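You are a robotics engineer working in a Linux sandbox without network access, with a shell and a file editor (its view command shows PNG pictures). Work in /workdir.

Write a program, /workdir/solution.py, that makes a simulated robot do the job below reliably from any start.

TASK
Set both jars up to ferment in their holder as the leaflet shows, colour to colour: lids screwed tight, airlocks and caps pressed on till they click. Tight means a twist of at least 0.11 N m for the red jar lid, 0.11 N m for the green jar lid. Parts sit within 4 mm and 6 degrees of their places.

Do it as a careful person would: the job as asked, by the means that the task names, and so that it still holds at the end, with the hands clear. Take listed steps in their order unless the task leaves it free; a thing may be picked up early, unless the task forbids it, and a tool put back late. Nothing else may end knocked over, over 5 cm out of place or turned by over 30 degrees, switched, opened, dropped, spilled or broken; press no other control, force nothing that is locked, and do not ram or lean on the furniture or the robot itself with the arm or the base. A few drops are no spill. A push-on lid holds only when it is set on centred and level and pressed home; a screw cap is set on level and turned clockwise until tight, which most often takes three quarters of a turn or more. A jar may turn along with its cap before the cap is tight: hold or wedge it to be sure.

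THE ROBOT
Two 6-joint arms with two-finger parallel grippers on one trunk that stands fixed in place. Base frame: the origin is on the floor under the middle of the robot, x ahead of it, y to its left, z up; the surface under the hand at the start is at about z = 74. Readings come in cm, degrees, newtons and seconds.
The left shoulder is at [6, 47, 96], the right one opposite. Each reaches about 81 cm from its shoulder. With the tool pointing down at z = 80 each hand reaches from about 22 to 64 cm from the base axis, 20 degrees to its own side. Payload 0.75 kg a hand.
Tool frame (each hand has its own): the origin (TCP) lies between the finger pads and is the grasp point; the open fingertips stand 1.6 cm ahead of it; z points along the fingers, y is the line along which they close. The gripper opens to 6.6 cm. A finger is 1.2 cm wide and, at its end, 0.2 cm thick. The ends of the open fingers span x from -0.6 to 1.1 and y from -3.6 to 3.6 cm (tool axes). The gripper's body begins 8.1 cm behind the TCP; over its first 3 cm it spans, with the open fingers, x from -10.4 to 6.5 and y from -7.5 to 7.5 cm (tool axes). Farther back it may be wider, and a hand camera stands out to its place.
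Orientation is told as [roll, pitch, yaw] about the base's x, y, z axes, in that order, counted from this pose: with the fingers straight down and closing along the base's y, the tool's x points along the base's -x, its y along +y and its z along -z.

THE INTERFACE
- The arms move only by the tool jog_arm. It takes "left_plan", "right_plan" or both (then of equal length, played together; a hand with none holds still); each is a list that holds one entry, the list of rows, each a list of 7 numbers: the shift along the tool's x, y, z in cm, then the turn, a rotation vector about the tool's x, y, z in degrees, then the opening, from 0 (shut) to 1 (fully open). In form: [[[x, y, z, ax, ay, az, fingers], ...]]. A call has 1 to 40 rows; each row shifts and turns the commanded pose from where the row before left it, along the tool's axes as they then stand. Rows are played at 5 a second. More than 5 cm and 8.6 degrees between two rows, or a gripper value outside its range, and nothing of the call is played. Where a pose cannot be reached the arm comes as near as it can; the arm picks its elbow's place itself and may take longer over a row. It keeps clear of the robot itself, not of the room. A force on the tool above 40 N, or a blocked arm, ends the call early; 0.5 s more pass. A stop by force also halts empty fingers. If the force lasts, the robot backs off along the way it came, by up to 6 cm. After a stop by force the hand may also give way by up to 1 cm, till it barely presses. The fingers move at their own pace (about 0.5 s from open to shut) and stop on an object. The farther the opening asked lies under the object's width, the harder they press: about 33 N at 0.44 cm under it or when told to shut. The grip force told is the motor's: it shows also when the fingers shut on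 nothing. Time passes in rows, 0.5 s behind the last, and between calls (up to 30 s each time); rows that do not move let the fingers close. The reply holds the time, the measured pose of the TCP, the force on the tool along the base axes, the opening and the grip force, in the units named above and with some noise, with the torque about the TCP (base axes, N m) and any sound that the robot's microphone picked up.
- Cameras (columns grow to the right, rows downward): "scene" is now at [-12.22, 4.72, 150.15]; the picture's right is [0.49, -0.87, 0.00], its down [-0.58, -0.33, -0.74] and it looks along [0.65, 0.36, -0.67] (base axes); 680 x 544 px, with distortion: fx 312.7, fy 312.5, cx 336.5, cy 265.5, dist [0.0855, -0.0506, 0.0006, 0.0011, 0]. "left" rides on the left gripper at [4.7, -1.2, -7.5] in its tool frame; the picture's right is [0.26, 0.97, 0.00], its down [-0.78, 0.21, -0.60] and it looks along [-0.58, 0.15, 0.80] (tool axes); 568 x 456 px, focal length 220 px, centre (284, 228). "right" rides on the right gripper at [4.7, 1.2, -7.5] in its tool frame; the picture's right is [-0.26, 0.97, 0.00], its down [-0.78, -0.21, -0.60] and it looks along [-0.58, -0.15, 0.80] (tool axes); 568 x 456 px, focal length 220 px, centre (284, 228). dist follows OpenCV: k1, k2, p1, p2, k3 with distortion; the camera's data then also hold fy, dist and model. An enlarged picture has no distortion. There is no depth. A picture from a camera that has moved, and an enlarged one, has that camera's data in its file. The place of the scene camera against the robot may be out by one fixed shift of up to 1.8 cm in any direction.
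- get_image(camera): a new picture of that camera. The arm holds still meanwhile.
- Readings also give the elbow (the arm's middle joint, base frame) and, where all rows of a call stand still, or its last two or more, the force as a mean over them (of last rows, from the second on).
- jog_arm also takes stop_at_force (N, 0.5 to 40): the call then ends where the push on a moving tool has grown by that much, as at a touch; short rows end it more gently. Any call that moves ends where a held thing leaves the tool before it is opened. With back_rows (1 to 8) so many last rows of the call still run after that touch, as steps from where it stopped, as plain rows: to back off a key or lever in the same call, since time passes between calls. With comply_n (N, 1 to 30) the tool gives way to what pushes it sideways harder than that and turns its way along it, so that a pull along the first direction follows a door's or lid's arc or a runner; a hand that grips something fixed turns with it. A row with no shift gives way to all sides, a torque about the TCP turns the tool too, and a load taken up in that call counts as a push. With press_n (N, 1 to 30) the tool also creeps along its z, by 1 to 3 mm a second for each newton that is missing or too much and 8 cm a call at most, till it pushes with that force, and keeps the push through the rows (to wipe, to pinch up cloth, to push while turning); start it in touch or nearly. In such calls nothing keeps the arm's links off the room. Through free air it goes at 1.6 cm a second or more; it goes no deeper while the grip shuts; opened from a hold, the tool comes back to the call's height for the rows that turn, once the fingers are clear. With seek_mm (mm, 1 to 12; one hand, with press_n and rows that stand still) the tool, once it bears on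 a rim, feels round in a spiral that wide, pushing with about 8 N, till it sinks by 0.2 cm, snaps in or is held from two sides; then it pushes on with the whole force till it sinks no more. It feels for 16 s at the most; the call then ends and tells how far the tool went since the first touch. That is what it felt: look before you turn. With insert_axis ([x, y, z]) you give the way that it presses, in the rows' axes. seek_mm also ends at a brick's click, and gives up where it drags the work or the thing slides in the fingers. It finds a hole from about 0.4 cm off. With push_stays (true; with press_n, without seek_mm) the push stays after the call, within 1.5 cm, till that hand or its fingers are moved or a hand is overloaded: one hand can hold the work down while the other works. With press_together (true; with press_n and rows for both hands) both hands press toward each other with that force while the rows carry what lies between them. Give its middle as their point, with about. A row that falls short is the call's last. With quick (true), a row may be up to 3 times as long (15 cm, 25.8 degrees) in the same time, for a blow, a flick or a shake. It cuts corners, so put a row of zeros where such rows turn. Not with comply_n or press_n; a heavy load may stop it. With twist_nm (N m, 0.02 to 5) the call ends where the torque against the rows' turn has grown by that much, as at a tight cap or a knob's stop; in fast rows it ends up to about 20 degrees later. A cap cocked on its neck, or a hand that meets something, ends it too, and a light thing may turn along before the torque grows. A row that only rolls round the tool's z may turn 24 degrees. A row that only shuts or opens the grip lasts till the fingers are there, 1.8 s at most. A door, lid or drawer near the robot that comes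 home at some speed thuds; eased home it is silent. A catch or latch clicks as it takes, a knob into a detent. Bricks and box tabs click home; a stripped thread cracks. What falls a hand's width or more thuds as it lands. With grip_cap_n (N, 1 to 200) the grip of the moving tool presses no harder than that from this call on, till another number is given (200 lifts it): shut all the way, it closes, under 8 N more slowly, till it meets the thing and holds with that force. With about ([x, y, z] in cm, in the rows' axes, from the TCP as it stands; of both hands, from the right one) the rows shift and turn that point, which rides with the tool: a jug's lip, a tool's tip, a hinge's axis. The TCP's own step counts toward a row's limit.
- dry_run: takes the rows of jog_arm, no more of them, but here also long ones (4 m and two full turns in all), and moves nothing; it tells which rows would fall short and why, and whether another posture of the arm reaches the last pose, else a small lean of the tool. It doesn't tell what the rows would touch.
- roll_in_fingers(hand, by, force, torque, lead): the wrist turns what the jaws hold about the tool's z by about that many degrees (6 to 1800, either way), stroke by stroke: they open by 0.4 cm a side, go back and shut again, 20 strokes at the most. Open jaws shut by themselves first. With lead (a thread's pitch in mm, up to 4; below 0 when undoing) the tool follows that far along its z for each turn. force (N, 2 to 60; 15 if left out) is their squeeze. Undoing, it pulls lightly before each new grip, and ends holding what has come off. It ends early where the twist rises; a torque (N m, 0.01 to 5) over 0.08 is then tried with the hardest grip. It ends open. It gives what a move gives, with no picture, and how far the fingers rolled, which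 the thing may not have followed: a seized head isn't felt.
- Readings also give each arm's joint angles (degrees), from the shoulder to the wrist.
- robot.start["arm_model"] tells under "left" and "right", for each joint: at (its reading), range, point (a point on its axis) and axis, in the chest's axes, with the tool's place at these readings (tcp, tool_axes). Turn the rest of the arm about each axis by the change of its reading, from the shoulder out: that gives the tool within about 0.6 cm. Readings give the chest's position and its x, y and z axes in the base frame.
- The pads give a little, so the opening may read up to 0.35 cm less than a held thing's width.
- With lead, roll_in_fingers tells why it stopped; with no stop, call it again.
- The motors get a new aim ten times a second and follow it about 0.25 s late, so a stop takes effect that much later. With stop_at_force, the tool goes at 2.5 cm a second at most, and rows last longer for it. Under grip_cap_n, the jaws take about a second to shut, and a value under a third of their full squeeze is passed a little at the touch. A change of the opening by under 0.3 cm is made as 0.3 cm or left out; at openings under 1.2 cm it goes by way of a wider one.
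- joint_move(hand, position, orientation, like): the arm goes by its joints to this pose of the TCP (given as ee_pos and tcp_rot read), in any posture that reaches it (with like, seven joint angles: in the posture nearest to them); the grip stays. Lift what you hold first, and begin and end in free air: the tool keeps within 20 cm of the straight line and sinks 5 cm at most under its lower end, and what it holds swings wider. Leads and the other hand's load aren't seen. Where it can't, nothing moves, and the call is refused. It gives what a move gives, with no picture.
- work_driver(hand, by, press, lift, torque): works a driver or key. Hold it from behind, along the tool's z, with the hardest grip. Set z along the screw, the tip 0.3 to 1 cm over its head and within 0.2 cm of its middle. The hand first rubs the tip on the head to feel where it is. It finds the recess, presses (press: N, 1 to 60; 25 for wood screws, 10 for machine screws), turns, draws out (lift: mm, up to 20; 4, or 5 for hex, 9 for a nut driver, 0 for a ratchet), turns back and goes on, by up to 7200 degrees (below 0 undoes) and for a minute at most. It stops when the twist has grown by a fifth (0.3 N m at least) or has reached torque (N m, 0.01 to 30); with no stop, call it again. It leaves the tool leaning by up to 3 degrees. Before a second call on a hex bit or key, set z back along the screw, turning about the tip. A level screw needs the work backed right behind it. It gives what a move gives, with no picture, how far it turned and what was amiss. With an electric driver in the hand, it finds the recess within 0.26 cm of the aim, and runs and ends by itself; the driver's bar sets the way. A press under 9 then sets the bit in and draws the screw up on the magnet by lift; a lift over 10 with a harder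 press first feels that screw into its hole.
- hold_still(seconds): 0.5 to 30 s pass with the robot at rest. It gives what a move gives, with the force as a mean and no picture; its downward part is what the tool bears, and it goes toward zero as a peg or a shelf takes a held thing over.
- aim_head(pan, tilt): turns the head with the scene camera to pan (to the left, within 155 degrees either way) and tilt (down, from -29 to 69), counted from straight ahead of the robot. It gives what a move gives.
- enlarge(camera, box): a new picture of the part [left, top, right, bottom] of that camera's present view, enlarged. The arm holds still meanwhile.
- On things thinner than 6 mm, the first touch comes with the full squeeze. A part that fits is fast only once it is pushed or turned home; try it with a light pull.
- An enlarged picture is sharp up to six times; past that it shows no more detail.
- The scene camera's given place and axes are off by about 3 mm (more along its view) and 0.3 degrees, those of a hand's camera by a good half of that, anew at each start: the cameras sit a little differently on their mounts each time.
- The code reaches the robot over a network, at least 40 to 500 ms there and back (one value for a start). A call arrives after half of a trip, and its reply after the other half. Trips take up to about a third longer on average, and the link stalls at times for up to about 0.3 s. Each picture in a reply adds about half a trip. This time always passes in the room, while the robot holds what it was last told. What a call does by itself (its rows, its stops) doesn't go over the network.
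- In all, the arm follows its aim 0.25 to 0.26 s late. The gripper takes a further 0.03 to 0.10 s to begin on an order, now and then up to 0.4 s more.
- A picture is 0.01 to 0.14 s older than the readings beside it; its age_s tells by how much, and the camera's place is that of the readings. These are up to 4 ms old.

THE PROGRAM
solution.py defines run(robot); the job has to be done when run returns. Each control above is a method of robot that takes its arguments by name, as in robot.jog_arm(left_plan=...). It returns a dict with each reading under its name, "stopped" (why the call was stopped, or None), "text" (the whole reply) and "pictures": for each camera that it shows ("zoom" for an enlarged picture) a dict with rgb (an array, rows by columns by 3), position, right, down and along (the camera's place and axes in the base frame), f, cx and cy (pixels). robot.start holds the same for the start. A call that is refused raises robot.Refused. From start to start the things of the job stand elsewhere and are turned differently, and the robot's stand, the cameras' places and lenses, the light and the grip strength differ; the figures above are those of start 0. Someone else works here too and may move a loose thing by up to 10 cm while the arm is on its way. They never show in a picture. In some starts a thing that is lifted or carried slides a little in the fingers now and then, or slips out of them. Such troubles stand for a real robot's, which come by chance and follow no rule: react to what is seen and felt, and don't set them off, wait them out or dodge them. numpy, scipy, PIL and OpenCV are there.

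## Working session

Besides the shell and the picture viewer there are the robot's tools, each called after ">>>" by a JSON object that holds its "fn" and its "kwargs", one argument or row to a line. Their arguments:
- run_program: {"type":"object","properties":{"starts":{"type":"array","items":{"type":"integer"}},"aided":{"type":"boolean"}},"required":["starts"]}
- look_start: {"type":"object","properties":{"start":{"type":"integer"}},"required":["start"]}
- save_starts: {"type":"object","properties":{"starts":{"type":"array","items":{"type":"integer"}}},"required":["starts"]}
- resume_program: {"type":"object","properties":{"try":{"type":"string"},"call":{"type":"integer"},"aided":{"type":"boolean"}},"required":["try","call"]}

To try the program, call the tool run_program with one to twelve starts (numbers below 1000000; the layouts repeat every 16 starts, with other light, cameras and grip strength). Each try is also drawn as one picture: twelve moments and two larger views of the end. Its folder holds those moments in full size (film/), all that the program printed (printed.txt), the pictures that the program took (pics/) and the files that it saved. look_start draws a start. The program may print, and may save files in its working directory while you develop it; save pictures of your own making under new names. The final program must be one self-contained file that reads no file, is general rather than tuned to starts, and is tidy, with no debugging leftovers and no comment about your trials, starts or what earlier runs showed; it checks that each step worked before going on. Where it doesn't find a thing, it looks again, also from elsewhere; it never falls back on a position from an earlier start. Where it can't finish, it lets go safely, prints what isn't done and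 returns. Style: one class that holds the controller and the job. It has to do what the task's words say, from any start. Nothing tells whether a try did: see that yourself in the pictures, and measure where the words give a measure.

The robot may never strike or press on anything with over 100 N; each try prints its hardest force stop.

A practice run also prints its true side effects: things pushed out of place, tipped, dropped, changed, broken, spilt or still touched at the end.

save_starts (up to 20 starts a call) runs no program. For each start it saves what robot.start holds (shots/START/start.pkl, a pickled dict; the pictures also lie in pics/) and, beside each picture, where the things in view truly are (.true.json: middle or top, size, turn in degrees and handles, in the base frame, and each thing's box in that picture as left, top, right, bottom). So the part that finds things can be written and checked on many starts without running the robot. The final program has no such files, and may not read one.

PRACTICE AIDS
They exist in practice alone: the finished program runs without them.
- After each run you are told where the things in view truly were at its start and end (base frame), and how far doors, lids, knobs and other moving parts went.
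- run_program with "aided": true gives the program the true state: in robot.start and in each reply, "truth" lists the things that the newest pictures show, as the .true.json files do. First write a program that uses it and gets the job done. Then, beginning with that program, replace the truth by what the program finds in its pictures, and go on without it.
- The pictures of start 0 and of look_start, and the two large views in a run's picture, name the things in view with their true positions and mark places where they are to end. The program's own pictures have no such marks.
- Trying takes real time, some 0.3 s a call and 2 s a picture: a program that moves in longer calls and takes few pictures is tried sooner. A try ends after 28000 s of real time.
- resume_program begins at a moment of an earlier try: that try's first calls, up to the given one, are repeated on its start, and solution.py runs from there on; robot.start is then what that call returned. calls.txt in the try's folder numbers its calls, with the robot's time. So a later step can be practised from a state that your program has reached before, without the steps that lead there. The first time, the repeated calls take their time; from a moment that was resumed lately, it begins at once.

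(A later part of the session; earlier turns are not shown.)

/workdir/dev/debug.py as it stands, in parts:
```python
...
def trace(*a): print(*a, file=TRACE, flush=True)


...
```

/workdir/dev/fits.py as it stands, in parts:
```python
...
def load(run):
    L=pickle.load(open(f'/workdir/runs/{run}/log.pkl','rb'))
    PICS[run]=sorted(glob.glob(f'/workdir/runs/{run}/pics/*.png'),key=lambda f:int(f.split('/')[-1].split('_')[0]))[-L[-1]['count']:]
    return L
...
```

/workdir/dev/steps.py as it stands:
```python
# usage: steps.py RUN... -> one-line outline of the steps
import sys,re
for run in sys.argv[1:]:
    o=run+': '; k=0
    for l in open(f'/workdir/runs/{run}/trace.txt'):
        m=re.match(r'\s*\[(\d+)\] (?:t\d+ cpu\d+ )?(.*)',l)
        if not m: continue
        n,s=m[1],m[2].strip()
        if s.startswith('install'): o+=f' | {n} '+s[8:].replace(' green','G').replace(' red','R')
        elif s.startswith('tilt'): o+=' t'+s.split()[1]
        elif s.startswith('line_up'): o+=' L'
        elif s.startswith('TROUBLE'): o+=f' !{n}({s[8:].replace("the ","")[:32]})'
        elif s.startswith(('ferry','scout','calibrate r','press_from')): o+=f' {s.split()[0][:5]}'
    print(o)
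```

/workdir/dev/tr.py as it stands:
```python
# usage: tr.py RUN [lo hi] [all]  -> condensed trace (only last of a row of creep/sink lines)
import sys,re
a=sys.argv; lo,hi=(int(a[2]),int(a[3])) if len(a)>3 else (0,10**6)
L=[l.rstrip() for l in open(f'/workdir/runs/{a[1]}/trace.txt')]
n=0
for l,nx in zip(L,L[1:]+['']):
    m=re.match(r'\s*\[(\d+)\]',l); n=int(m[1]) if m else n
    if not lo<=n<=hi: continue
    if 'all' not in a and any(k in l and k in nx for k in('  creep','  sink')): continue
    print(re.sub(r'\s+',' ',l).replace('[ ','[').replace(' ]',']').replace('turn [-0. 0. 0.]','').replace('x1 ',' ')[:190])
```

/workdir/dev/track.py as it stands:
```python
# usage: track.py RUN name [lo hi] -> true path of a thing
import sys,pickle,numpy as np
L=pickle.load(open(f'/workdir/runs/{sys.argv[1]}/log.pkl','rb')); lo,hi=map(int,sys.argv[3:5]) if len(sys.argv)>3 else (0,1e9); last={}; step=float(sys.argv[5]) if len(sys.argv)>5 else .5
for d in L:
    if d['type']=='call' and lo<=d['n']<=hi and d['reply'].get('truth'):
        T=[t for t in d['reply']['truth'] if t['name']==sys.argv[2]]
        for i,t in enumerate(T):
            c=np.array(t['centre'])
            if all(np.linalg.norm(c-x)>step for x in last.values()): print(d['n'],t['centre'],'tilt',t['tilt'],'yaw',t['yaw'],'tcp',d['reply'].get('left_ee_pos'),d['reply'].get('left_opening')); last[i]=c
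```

>>> {"fn": "run_program", "kwargs": {
  "starts": [7,8,9,10,11,12],
  "aided": true
}}

```text
start 7: the program ran to its end; ended at 1155 s after 674 calls; force stops 0; side effects: none; picture: runs/036_start7/film.png
truly, at the start (base frame, cm): jar holder middle [51.6, 16.8, 75.5], turned -169.0 degrees; beet jar middle [49.0, 31.8, 79.7], turned 171.0 degrees; glass weight middle [58.2, 30.9, 75.4], turned -4.0 degrees; airlock float middle [46.0, -5.9, 75.6], turned -87.0 degrees; bean jar middle [57.9, 44.5, 79.7], turned 29.0 degrees; glass weight middle [47.0, 41.6, 75.4], turned -146.0 degrees; airlock float middle [50.2, -12.6, 75.6], turned -169.0 degrees; red jar lid middle [38.7, 51.9, 75.4], turned 55.0 degrees; red airlock middle [37.0, 30.3, 75.6], turned -10.0 degrees; red airlock cap middle [33.8, -12.6, 74.6], turned -8.0 degrees; green jar lid middle [34.3, 38.8, 75.4], turned -39.0 degrees; green airlock middle [64.4, -8.4, 75.6], turned 74.0 degrees; green airlock cap middle [33.4, 10.8, 74.6], turned 14.0 degrees; drying block middle [58.0, -2.5, 75.0], turned -90.0 degrees
truly, at the end (base frame, cm): jar holder middle [51.5, 17.0, 75.5], turned -169.0 degrees; beet jar middle [56.9, 18.1, 80.5], turned -73.0 degrees; glass weight middle [56.8, 18.1, 84.4], turned 122.0 degrees; airlock float middle [57.0, 18.0, 90.8], turned -63.0 degrees; bean jar middle [46.0, 16.0, 80.5], turned -102.0 degrees; glass weight middle [45.9, 15.9, 84.4], turned 45.0 degrees; airlock float middle [46.1, 15.8, 90.8], turned -141.0 degrees; red jar lid middle [56.9, 18.1, 86.5], turned -94.0 degrees; red airlock middle [56.9, 18.1, 89.8], turned 134.0 degrees; red airlock cap middle [56.9, 18.1, 93.1], turned 29.0 degrees; green jar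 lid middle [46.0, 16.0, 86.5], turned -75.0 degrees; green airlock middle [46.0, 16.0, 89.8], turned 160.0 degrees; green airlock cap middle [46.0, 16.0, 93.1], turned -13.0 degrees; hub nut middle [36.5, 63.0, 74.8], turned 0.0 degrees; lock peg middle [36.5, 71.0, 76.1], turned -90.0 degrees; square slider middle [46.0, 61.5, 75.5], turned -96.0 degrees
Both jars are set up.

start 8: the program ran to its end; ended at 1379 s after 689 calls; force stops 0; side effects: none; picture: runs/036_start8/film.png
truly, at the start (base frame, cm): jar holder middle [52.7, 12.7, 75.5], turned 102.0 degrees; beet jar middle [57.0, 29.9, 79.7], turned 93.0 degrees; glass weight middle [46.6, 35.7, 75.4], turned 86.0 degrees; airlock float middle [55.9, -25.4, 75.6], turned -110.0 degrees; bean jar middle [38.8, 10.7, 79.7], turned -105.0 degrees; glass weight middle [47.9, 43.0, 75.4], turned -51.0 degrees; airlock float middle [37.0, -22.8, 75.6], turned 109.0 degrees; red jar lid middle [39.1, 21.9, 75.4], turned 134.0 degrees; red airlock middle [58.5, -3.3, 75.6], turned -18.0 degrees; red airlock cap middle [44.5, -3.3, 74.6], turned -63.0 degrees; green jar lid middle [34.7, 34.8, 75.4], turned -51.0 degrees; green airlock middle [40.1, -17.5, 75.6], turned -2.0 degrees; green airlock cap middle [36.7, -4.4, 74.6], turned 10.0 degrees; drying block middle [58.0, -12.5, 75.0], turned -90.0 degrees
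truly, at the end (base frame, cm): jar holder middle [52.7, 12.7, 75.5], turned 102.0 degrees; beet jar middle [53.7, 7.3, 80.5], turned -39.0 degrees; glass weight middle [53.6, 7.3, 84.4], turned -7.0 degrees; bean jar middle [51.5, 18.2, 80.5], turned -154.0 degrees; glass weight middle [51.4, 18.1, 84.4], turned -130.0 degrees; airlock float middle [51.4, 18.2, 90.8], turned 105.0 degrees; red jar lid middle [53.7, 7.3, 86.5], turned -105.0 degrees; red airlock middle [53.7, 7.3, 89.8], turned -177.0 degrees; red airlock cap middle [53.7, 7.3, 93.1], turned -51.0 degrees; green jar lid middle [51.5, 18.2, 86.5], turned 111.0 degrees; green airlock middle [51.5, 18.2, 89.8], turned 104.0 degrees; green airlock cap middle [51.5, 18.2, 93.1], turned 37.0 degrees; lock peg middle [36.5, 61.0, 76.1], turned -90.0 degrees; hub nut middle [36.5, 53.0, 74.8], turned 0.0 degrees; square slider middle [46.0, 51.5, 75.5], turned -96.0 degrees; square slider middle [46.0, 59.5, 75.5], turned -86.0 degrees
Both jars are set up.

start 9: the program ran to its end; ended at 1422 s after 770 calls; force stops 0; side effects: none; picture: runs/036_start9/film.png
truly, at the start (base frame, cm): jar holder middle [58.4, 13.6, 75.5], turned -1.0 degrees; beet jar middle [42.0, 22.9, 79.7], turned 91.0 degrees; glass weight middle [43.4, -3.7, 75.4], turned 10.0 degrees; airlock float middle [55.7, -23.3, 75.6], turned -86.0 degrees; bean jar middle [60.2, 36.1, 79.7], turned 138.0 degrees; glass weight middle [49.9, 32.5, 75.4], turned -154.0 degrees; airlock float middle [39.4, -14.1, 75.6], turned 87.0 degrees; red jar lid middle [56.0, 24.2, 75.4], turned -103.0 degrees; red airlock middle [64.0, -3.1, 75.6], turned -24.0 degrees; red airlock cap middle [49.0, -10.5, 74.6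], turned 43.0 degrees; green jar lid middle [39.7, 34.5, 75.4], turned 151.0 degrees; green airlock middle [49.8, -22.7, 75.6], turned 76.0 degrees; green airlock cap middle [40.8, -25.4, 74.6], turned 159.0 degrees; drying block middle [63.0, -17.5, 75.0], turned -90.0 degrees
truly, at the end (base frame, cm): jar holder middle [58.2, 13.7, 75.5], turned -2.0 degrees; beet jar middle [52.7, 13.9, 80.5], turned -32.0 degrees; glass weight middle [63.6, 13.7, 84.4], turned -40.0 degrees; bean jar middle [63.7, 13.6, 80.5], turned 31.0 degrees; glass weight middle [52.6, 14.0, 84.4], turned 67.0 degrees; airlock float middle [63.8, 13.4, 90.8], turned 122.0 degrees; red jar lid middle [52.7, 13.9, 86.5], turned -13.0 degrees; red airlock middle [52.7, 13.9, 89.8], turned -130.0 degrees; red airlock cap middle [52.7, 13.9, 93.1], turned 69.0 degrees; green jar lid middle [63.7, 13.6, 86.5], turned 164.0 degrees; green airlock middle [63.7, 13.6, 89.8], turned 116.0 degrees; green airlock cap middle [63.7, 13.6, 93.1], turned -150.0 degrees; lock peg middle [41.5, 56.0, 76.1], turned -90.0 degrees; hub nut middle [41.5, 48.0, 74.8], turned 0.0 degrees; pop lid middle [42.0, 67.5, 75.5], turned 0.0 degrees; square slider middle [51.0, 54.5, 75.5], turned -86.0 degrees
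Both jars are set up.

start 10: the program ran to its end; ended at 1604 s after 739 calls; force stops 0; side effects: none; picture: runs/036_start10/film.png
truly, at the start (base frame, cm): jar holder middle [44.1, 8.1, 75.5], turned -98.0 degrees; beet jar middle [37.0, 38.3, 79.7], turned -177.0 degrees; glass weight middle [29.4, 24.4, 75.4], turned 85.0 degrees; airlock float middle [29.9, 2.4, 75.6], turned -82.0 degrees; bean jar middle [59.5, 40.1, 79.7], turned -156.0 degrees; glass weight middle [25.9, 42.7, 75.4], turned -22.0 degrees; airlock float middle [33.7, -13.4, 75.6], turned 140.0 degrees; red jar lid middle [48.3, 26.9, 75.4], turned 146.0 degrees; red airlock middle [54.2, -14.5, 75.6], turned 165.0 degrees; red airlock cap middle [25.4, -14.7, 74.6], turned 122.0 degrees; green jar lid middle [30.0, 14.4, 75.4], turned 90.0 degrees; green airlock middle [47.0, -21.1, 75.6], turned 139.0 degrees; green airlock cap middle [63.4, -16.8, 74.6], turned 94.0 degrees; drying block middle [48.0, -12.5, 75.0], turned -90.0 degrees; leaflet middle [65.9, 10.0, 87.3], turned -90.0 degrees
truly, at the end (base frame, cm): jar holder middle [43.6, 8.3, 75.5], turned -98.0 degrees; beet jar middle [44.3, 13.8, 80.5], turned 13.0 degrees; glass weight middle [42.8, 2.9, 84.4], turned -105.0 degrees; airlock float middle [42.9, 2.8, 90.8], turned -100.0 degrees; bean jar middle [42.8, 2.9, 80.5], turned 48.0 degrees; glass weight middle [44.4, 14.0, 84.4], turned -68.0 degrees; airlock float middle [44.5, 13.9, 90.8], turned 164.0 degrees; red jar lid middle [44.3, 13.8, 86.5], turned -109.0 degrees; red airlock middle [44.3, 13.8, 89.8], turned 171.0 degrees; red airlock cap middle [44.3, 13.8, 93.1], turned -165.0 degrees; green jar lid middle [42.8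, 2.9, 86.5], turned -144.0 degrees; green airlock middle [42.8, 2.9, 89.8], turned 178.0 degrees; green airlock cap middle [42.8, 2.9, 93.1], turned 52.0 degrees; lock peg middle [26.5, 61.0, 76.1], turned -90.0 degrees; hub nut middle [26.5, 53.0, 74.8], turned 0.0 degrees; square slider middle [36.0, 51.5, 75.5], turned -96.0 degrees
Both jars are set up.

start 11: the program ran to its end; ended at 1288 s after 750 calls; force stops 0; side effects: none; picture: runs/036_start11/film.png
truly, at the start (base frame, cm): jar holder middle [47.5, 12.0, 75.5], turned -104.0 degrees; beet jar middle [53.7, 29.6, 79.7], turned 94.0 degrees; glass weight middle [29.0, 23.4, 75.4], turned 6.0 degrees; airlock float middle [40.0, -4.3, 75.6], turned -55.0 degrees; bean jar middle [42.5, 32.6, 79.7], turned -171.0 degrees; glass weight middle [33.5, 31.3, 75.4], turned -103.0 degrees; airlock float middle [33.2, 0.5, 75.6], turned 159.0 degrees; red jar lid middle [67.1, 35.7, 75.4], turned -138.0 degrees; red airlock middle [39.5, -18.2, 75.6], turned 40.0 degrees; red airlock cap middle [27.9, 7.2, 74.6], turned -6.0 degrees; green jar lid middle [38.3, 41.6, 75.4], turned -119.0 degrees; green airlock middle [61.9, -21.7, 75.7], turned 90.0 degrees; green airlock cap middle [32.8, -6.1, 74.6], turned 82.0 degrees; drying block middle [53.5, -11.5, 75.0], turned -86.0 degrees; square slider middle [41.0, 51.5, 75.5], turned -96.0 degrees; leaflet middle [73.1, 6.5, 87.3], turned -88.0 degrees
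truly, at the end (base frame, cm): jar holder middle [47.3, 12.1, 75.5], turned -104.0 degrees; beet jar middle [48.5, 17.5, 80.5], turned -21.0 degrees; glass weight middle [45.8, 6.9, 84.4], turned -33.0 degrees; airlock float middle [45.9, 7.0, 90.8], turned -56.0 degrees; bean jar middle [45.9, 6.8, 80.5], turned 95.0 degrees; glass weight middle [48.5, 17.4, 84.4], turned -136.0 degrees; airlock float middle [48.5, 17.5, 90.8], turned -160.0 degrees; red jar lid middle [48.5, 17.5, 86.5], turned -95.0 degrees; red airlock middle [48.5, 17.5, 89.8], turned 163.0 degrees; red airlock cap middle [48.5, 17.5, 93.1], turned 64.0 degrees; green jar lid middle [45.9, 6.8, 86.5], turned -171.0 degrees; green airlock middle [45.9, 6.8, 89.8], turned 165.0 degrees; green airlock cap middle [45.9, 6.8, 93.1], turned 99.0 degrees; lock peg middle [31.5, 61.0, 76.1], turned -90.0 degrees; hub nut middle [31.5, 53.0, 74.8], turned 0.0 degrees; square slider middle [41.0, 51.5, 75.5], turned -96.0 degrees
Both jars are set up.

start 12: the program ran to its end; ended at 1688 s after 773 calls; force stops 0; side effects: none; picture: runs/036_start12/film.png
truly, at the start (base frame, cm): jar holder middle [45.2, 9.3, 75.5], turned -75.0 degrees; beet jar middle [44.5, 30.5, 79.7], turned 102.0 degrees; glass weight middle [36.7, 42.1, 75.4], turned 115.0 degrees; airlock float middle [30.3, -16.0, 75.6], turned -61.0 degrees; bean jar middle [53.8, 26.7, 79.7], turned -104.0 degrees; glass weight middle [33.9, 31.3, 75.4], turned -9.0 degrees; airlock float middle [34.8, -12.5, 75.6], turned 142.0 degrees; red jar lid middle [31.8, 4.9, 75.4], turned -27.0 degrees; red airlock middle [35.7, -6.2, 75.6], turned 12.0 degrees; red airlock cap middle [63.7, -17.6, 74.6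], turned 83.0 degrees; green jar lid middle [31.3, 14.9, 75.4], turned 143.0 degrees; green airlock middle [41.4, -18.8, 75.6], turned -58.0 degrees; green airlock cap middle [56.7, 2.3, 74.6], turned -95.0 degrees; drying block middle [53.0, -12.5, 75.0], turned -90.0 degrees; leaflet middle [72.2, 16.4, 87.3], turned -86.0 degrees
truly, at the end (base frame, cm): jar holder middle [45.2, 9.4, 75.5], turned -76.0 degrees; beet jar middle [43.9, 14.6, 80.5], turned -60.0 degrees; glass weight middle [43.8, 14.5, 84.4], turned -79.0 degrees; bean jar middle [46.5, 4.0, 80.5], turned -72.0 degrees; glass weight middle [46.4, 4.0, 84.4], turned 44.0 degrees; airlock float middle [46.5, 4.0, 90.8], turned 158.0 degrees; red jar lid middle [43.9, 14.6, 86.5], turned 16.0 degrees; red airlock middle [43.9, 14.6, 89.8], turned 154.0 degrees; red airlock cap middle [43.9, 14.6, 93.1], turned 157.0 degrees; green jar lid middle [46.5, 4.0, 86.5], turned 66.0 degrees; green airlock middle [46.5, 4.0, 89.8], turned 180.0 degrees; green airlock cap middle [46.5, 4.0, 93.1], turned -144.0 degrees; lock peg middle [31.5, 61.0, 76.1], turned -90.0 degrees; hub nut middle [31.5, 53.0, 74.8], turned 0.0 degrees; square slider middle [41.0, 51.5, 75.5], turned -96.0 degrees; square slider middle [41.0, 59.5, 75.5], turned -86.0 degrees
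Trouble: the weight is not where it was
Both jars are set up.
```

```bash
cd /workdir/dev && python3 steps.py 036_start{7,8,9,10,11,12}; ls ../runs/036_start8; for s in 8 9 12; do python3 track.py 036_start$s "airlock float" 0 9999 3 | tail -4; echo; done; python3 - <<'EOF'
import pickle
L=pickle.load(open('/workdir/runs/036_start8/log.pkl','rb'))
T=[d for d in L if d['type']=='call' and d['reply'].get('truth')][-1]['reply']['truth']
print([t for t in T if 'lid' in t['name']][0])
EOF
grep -h turned ../runs/036_start{7,10}/trace.txt | cut -c1-90 | tail -32
```

```text
036_start7:  calib | 61 jarR t25 L | 102 jarG t25 L | 145 weightR t25 L | 188 weightG t25 L | 231 lidR t25 L | 306 lidG t25 L | 378 airlockR t60 L | 421 airlockG ferry t60 L | 480 floatR t30 L | 517 floatG ferry t25 L | 571 capR t30 L | 612 capG t25 L L
036_start8:  calib | 62 jarR t25 L | 103 jarG t25 L | 149 weightR t25 L | 198 weightG t25 L | 241 lidR t25 L | 312 lidG t25 L | 382 airlockR ferry t60 L | 441 airlockG ferry t60 L | 500 floatR ferry t30 L | 553 floatG ferry t25 L | 610 capR t30 L | 648 capG t25 L
036_start9:  calib | 62 jarG t35 L | 104 jarR t25 L | 149 weightG t35 L | 192 weightR t25 L | 244 lidG t35 L | 318 lidR t25 L L L | 439 airlockG ferry t55 L | 504 airlockR ferry t60 L | 562 floatG t40 L | 601 floatR ferry t25 L | 654 capG ferry t40 L | 711 capR ferry t25 L
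036_start10:  calib | 61 jarG t25 L | 104 jarR t25 L | 146 weightG t25 L | 193 weightR t25 L | 236 lidG t25 L | 306 lidR t25 L L | 392 airlockG ferry t60 L | 454 airlockR ferry t65 L | 515 floatG t25 L | 552 floatR t30 L | 589 capG ferry t25 L L L | 691 capR t30 L
036_start11:  calib | 61 jarG t25 L | 102 jarR t25 L | 147 weightG t25 L | 193 weightR t25 L | 236 lidG t25 L L | 323 lidR t25 L L | 409 airlockG ferry t60 L | 465 airlockR ferry t60 L | 531 floatG t25 L | 569 floatR t25 L | 605 capG t25 L L L press | 706 capR t25 L
036_start12:  calib ferry | 77 jarG t25 L | 120 jarR t25 L | 165 weightG t25 L | 213 weightR t25 !218(weight is not where it was) | 227 weightR t25 L | 274 lidG t25 L L | 375 lidR t25 L | 442 airlockG ferry t60 L | 504 airlockR t60 L | 547 floatG t30 L | 585 floatR t30 L | 623 capG t25 L L L L | 716 capR ferry t25 L
calls.txt
film
film.png
log.pkl
pics
printed.txt
solution.py
trace.txt
579 [40.3, 2.9, 78.6] tilt 0 yaw 85.0 tcp [40.08, 3.03, 80.81] 1.86
580 [51.6, 18.1, 98.2] tilt 0 yaw 105.0 tcp [51.29, 18.16, 100.48] 1.86
590 [51.5, 18.2, 95.2] tilt 0 yaw 105.0 tcp [51.19, 18.29, 97.5] 1.86
605 [51.4, 18.2, 90.8] tilt 0 yaw 105.0 tcp [51.22, 18.25, 95.55] 2.85

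611 [42.3, 1.7, 78.2] tilt 0 yaw -59.0 tcp [27.9, 51.98, 109.97] 6.61
627 [52.9, 13.8, 98.1] tilt 0 yaw -43.0 tcp [52.74, 14.66, 100.04] 1.85
639 [52.6, 13.9, 94.9] tilt 0 yaw -43.0 tcp [52.43, 14.76, 96.9] 1.85
649 [52.6, 13.9, 90.8] tilt 0 yaw -43.0 tcp [52.53, 14.66, 95.11] 2.83

593 [30.5, -16.1, 78.7] tilt 0 yaw -60.0 tcp [30.74, -15.68, 81.47] 1.86
594 [43.8, 14.5, 98.0] tilt 0 yaw -33.0 tcp [43.79, 14.93, 100.55] 1.86
607 [43.8, 14.6, 94.9] tilt 0 yaw -32.0 tcp [43.8, 15.05, 97.46] 1.86
618 [43.8, 14.6, 90.8] tilt 0 yaw -32.0 tcp [43.89, 15.0, 95.73] 2.85

{'name': 'red jar lid', 'centre': [53.7, 7.3, 86.5], 'size': [5.9, 5.9, 2.9], 'yaw': -105.0, 'tilt': 0, 'foot_top_z': [85.0, 87.9]}
   [264] turned 50 depth 0.75 [-0.04, 0.2, 0.04] [-7.0, 0.6, 7.2] 5.67
   [269] turned 150 depth 1.01 [-0.09, 0.01, 0.07] [-6.6, -0.4, 5.6] 5.69
   [274] turned 250 depth 1.09 [-0.09, 0.13, 0.07] [-7.2, 0.0, 5.7] 5.78
   [279] turned 350 depth 1.18 [-0.12, 0.27, 0.08] [-8.0, 0.4, 5.5] 5.65
   [284] turned 450 depth 1.29 [-0.09, 0.04, 0.06] [-6.1, -0.9, 6.3] 5.71
   [289] turned 550 depth 1.47 [-0.14, -0.08, 0.39] [-3.8, -3.9, 13.6] 5.8
   [294] turned 650 depth 1.41 [-0.02, 0.49, 0.27] [-6.4, -3.3, 16.0] 5.63
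   [299] turned 750 depth 1.51 [-0.07, 0.27, 0.39] [-5.3, -3.0, 14.2] 5.61
   [341] turned 50 depth 0.74 [-0.09, 0.06, 0.05] [-5.4, 0.0, 6.0] 5.78
   [346] turned 150 depth 0.91 [-0.26, 0.31, 0.09] [-5.9, -0.5, 6.4] 5.61
   [351] turned 250 depth 1.17 [0.01, 0.23, 0.04] [-6.3, 0.5, 6.4] 5.75
   [356] turned 350 depth 1.19 [0.01, 0.24, 0.09] [-6.1, -0.5, 7.6] 5.75
   [361] turned 450 depth 1.31 [-0.13, 0.22, 0.09] [-5.3, -0.4, 5.6] 5.61
   [366] turned 550 depth 1.70 [-0.06, -0.05, 0.25] [-5.2, -1.8, 11.7] 5.61
   [371] turned 650 depth 1.75 [-0.13, -0.26, 0.36] [-3.3, -3.7, 11.7] 5.61
   [269] turned 50 depth 0.76 [-0.19, 0.01, 0.09] [-5.2, 1.6, 5.7] 5.66
   [274] turned 150 depth 0.93 [-0.03, 0.19, 0.06] [-4.7, 3.1, 5.6] 5.73
   [279] turned 250 depth 0.89 [-0.07, 0.21, 0.05] [-4.8, 2.8, 7.2] 5.77
   [284] turned 350 depth 0.99 [-0.1, 0.07, 0.07] [-4.4, 2.4, 6.9] 5.62
   [289] turned 450 depth 1.21 [-0.14, 0.02, 0.15] [-6.0, 1.2, 4.9] 5.73
   [294] turned 550 depth 1.24 [-0.06, 0.26, 0.32] [-6.4, -2.4, 15.3] 5.73
   [299] turned 650 depth 1.32 [-0.09, 0.55, 0.31] [-6.9, -2.1, 15.4] 5.62
   [355] turned 50 depth 0.74 [-0.15, 0.08, 0.09] [-4.8, 0.7, 6.7] 5.77
   [360] turned 150 depth 0.86 [0.0, 0.12, 0.06] [-5.7, 0.9, 7.0] 5.77
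   [365] turned 250 depth 1.04 [-0.3, 0.04, 0.08] [-3.3, -1.5, 3.5] 5.62
   [370] turned 350 depth 1.10 [0.04, 0.41, 0.09] [-4.0, -0.6, 6.1] 5.77
   [375] turned 450 depth 1.33 [-0.11, 0.15, 0.07] [-5.3, 0.9, 5.4] 5.73
   [380] turned 550 depth 1.42 [-0.25, 0.41, 0.31] [-6.3, -3.6, 15.3] 5.62
   [385] turned 650 depth 1.48 [-0.15, -0.18, 0.35] [-5.6, -2.1, 13.2] 5.66
```

View /workdir/runs/036_start8/film.png

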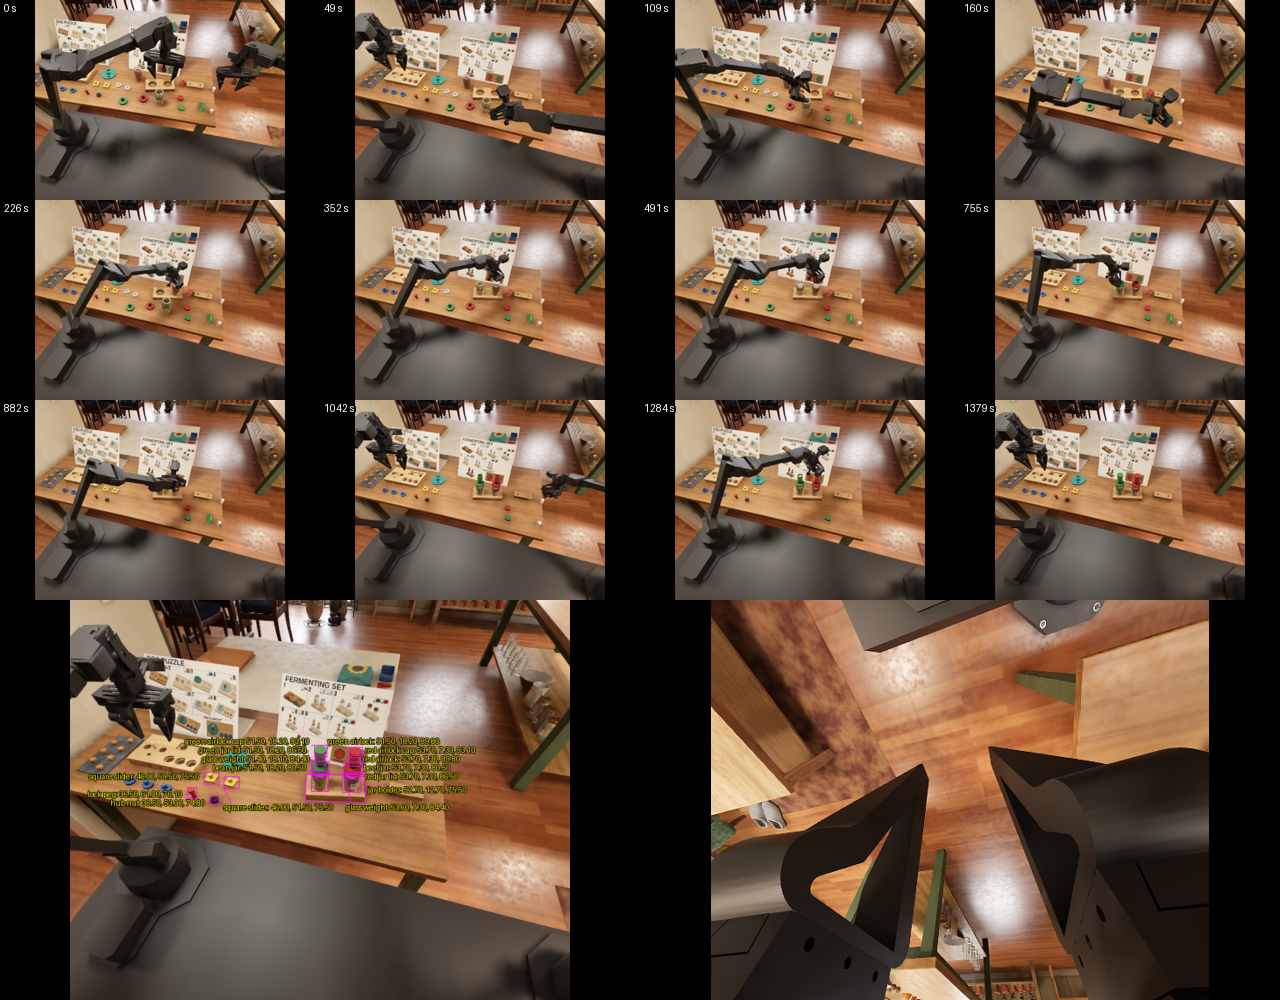

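```bash
cd /workdir/dev && cat > verify.py <<'EOF'
# usage: verify.py RUN... -> (aided) last known true place of each part against its goal, snaps, slides, drops
import sys,pickle,re,numpy as np
GOAL={'jar':80.5,'weight':84.4,'lid':86.5,'airlock':89.8,'float':90.8,'cap':93.1}
for run in sys.argv[1:]:
    L=pickle.load(open(f'/workdir/runs/{run}/log.pkl','rb')); C=[d for d in L if d['type']=='call']; T=[d['reply']['truth'] for d in C if d['reply'].get('truth')]
    tr=open(f'/workdir/runs/{run}/trace.txt').read(); o=f"{run}: snaps {tr.count('snap')} thuds {tr.count('thud')} slid {tr.count('] slid')} lineups {tr.count('line_up')} fmax {max(np.linalg.norm(d['reply'].get(h+'_ft_force',[0])) for d in C for h in ('left','right')):.0f}"
    if T:
        last={}
        for tt in T:
            for t in tt:
                if t['name'] not in('glass weight','airlock float'): last[t['name']]=t
        for col,jar in(('red','beet jar'),('green','bean jar')):
            j=np.array(last[jar]['centre'])
            for k,n in(('jar',jar),('weight','glass weight'),('lid',col+' jar lid'),('airlock',col+' airlock'),('float','airlock float'),('cap',col+' airlock cap')):
                c=[last[n]] if n in last else [t for tt in T for t in tt if t['name']==n and np.hypot(*(np.array(t['centre'])-j)[:2])<1.5]
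                t=c[-1] if c else None
                if not t or np.hypot(*(np.array(t['centre'])-j)[:2])>.35 or abs(t['centre'][2]-GOAL[k])>.11 or t['tilt']>3: o+=f' BAD {col} {k} {t and (t["centre"],t["tilt"])}'
    print(o)
EOF
python3 verify.py 035_start{1,3,4,6} 036_start{7,8,9,10,11,12}; f(){ python3 tr.py $1 $2 $3 | grep -E "close|sink|push|snap|slid|press" | cut -c1-100; echo; }; f 036_start11 605 706; f 036_start12 623 716; f 036_start9 318 400; f 036_start10 589 691
```

```text
035_start1: snaps 4 thuds 0 slid 2 lineups 27 fmax 21
035_start3: snaps 4 thuds 0 slid 2 lineups 16 fmax 18
035_start4: snaps 4 thuds 0 slid 0 lineups 25 fmax 17
035_start6: snaps 2 thuds 0 slid 0 lineups 16 fmax 21 BAD green airlock ([22.9, -20.5, 75.6], 90) BAD green float None BAD green cap ([26.4, 9.3, 74.6], 0)
036_start7: snaps 4 thuds 0 slid 0 lineups 13 fmax 18
036_start8: snaps 4 thuds 0 slid 0 lineups 12 fmax 19
036_start9: snaps 4 thuds 0 slid 1 lineups 14 fmax 22
036_start10: snaps 4 thuds 0 slid 0 lineups 15 fmax 19
036_start11: snaps 4 thuds 0 slid 1 lineups 16 fmax 22
036_start12: snaps 4 thuds 0 slid 0 lineups 16 fmax 19
 [618] slid
 [635] close miss [-0.03 0.01 -0.45] across -0.01
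 [642] sink [-0.13 0.11 -0.03] behind 0.21 [2.3, -2.3, 7.2]
 [653] close miss [0.11 -0.12 -0.36] across -0.00
 [666] close miss [0.07 -0.1 -0.32] across -0.02
 [673] sink [-0.04 0.01 0.6] behind 0.00 [1.4, -2.1, 5.5]
[673] t1180 cpu74 press
 [674] push 3.0 [-0.01 0.02 -0.02] [4.5, -4.8, 6.8]
 [675] push 5.5 [0.01 0.02 -0.01] [-3.3, 2.4, 4.5]
 [676] push 8.0 [0. 0.07 -0.01] [-3.3, 2.4, 7.9]
 [677] push 10.5 [0.01 0.05 -0.01] [0.9, -0.3, 11.0]
 [678] push 13.0 [-0.12 0.18 -0.04] [4.0, -5.1, 14.6]
 [679] push 15.5 [-0.02 0.11 -0.04] [-2.1, 2.5, 16.7]
 [680] push 18.0 [-0.04 0.11 -0.07] [-0.8, 2.2, 17.8]
[685] t1195 cpu74 press_from_above
 [692] press error [0. -0.09 0.42]
[692] t1205 cpu74 press
 [693] push 3.0 [0.02 -0. -0.1] [2.7, -1.7, 8.7]
 [694] push 5.5 [0.01 0.01 -0.12] [3.2, -3.5, 7.8]
 [695] push 8.0 [-0.13 0.15 -0.09] [6.4, -4.7, 11.0]
 [696] push 10.5 [-0.12 0.15 -0.09] [-1.2, 2.0, 11.4]
 [697] push 13.0 [-0.1 0.13 -0.1] [-1.9, 2.3, 13.4]
 [698] push 15.5 [-0.08 0.12 -0.12] [-2.2, 2.1, 15.9]
 [699] ['heard: snap']
 [699] push 18.0 [-0.13 0.22 -0.2] [-1.4, 1.9, 16.9]

 [645] close miss [0.02 -0.08 -0.39] across -0.04
 [651] sink [-0.03 0.22 0.01] behind 0.37 [1.0, -0.9, 5.7]
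 [667] close miss [0.08 -0.09 -0.04] across -0.00
 [684] close miss [0.04 -0.11 -0.07] across -0.04
 [696] close miss [0.05 -0.06 -0.27] across -0.00
 [703] sink [-0.06 0.06 0.63] behind 0.01 [1.3, -1.1, 2.0]
[703] t1531 cpu76 press
 [704] push 3.0 [-0.03 0. -0.1] [2.6, -3.2, 9.5]
 [705] push 5.5 [-0. 0.02 -0.12] [0.7, -2.0, 12.8]
 [706] push 8.0 [-0.01 0.07 -0.11] [-1.8, -0.3, 11.6]
 [707] push 10.5 [-0.03 0.09 -0.12] [2.3, -1.3, 13.8]
 [708] push 13.0 [-0.07 0.16 -0.13] [-2.0, 0.1, 15.3]
 [709] ['heard: snap']
 [709] push 15.5 [-0.2 0.21 -0.18] [-3.1, 2.1, 15.0]

 [343] close miss [0.13 -0.08 -0.34] across 0.01
 [350] sink [-0.07 -0.01 0.01] behind 0.54 [-4.8, 3.9, 5.1]
 [370] close miss [-0.03 -0.01 -0.34] across -0.02
 [376] sink [-0.06 0.14 0.06] behind 0.37 [0.4, -1.9, 7.1]
 [392] close miss [0.09 -0.01 -0.47] across 0.05

 [629] close miss [0.07 -0.07 -0.4] across 0.00
 [639] sink [-0.15 0.12 0.11] behind 0.26 [1.1, -1.5, 8.9]
 [652] close miss [-0.08 0. -0.35] across -0.06
 [660] sink [-0.11 0.16 0.05] behind 0.41 [1.8, -1.5, 9.0]
 [672] close miss [-0.02 0. -0.41] across -0.01
 [682] sink [0.02 0.03 0.67] behind 0.05 [1.8, -1.5, 3.8]
[682] t1496 cpu82 press
 [683] push 3.0 [0.04 -0.01 -0.04] [1.3, -3.0, 10.7]
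 [684] ['heard: snap']
 [684] push 5.5 [0. 0.07 -0.14] [4.6, -6.3, 12.9]
```

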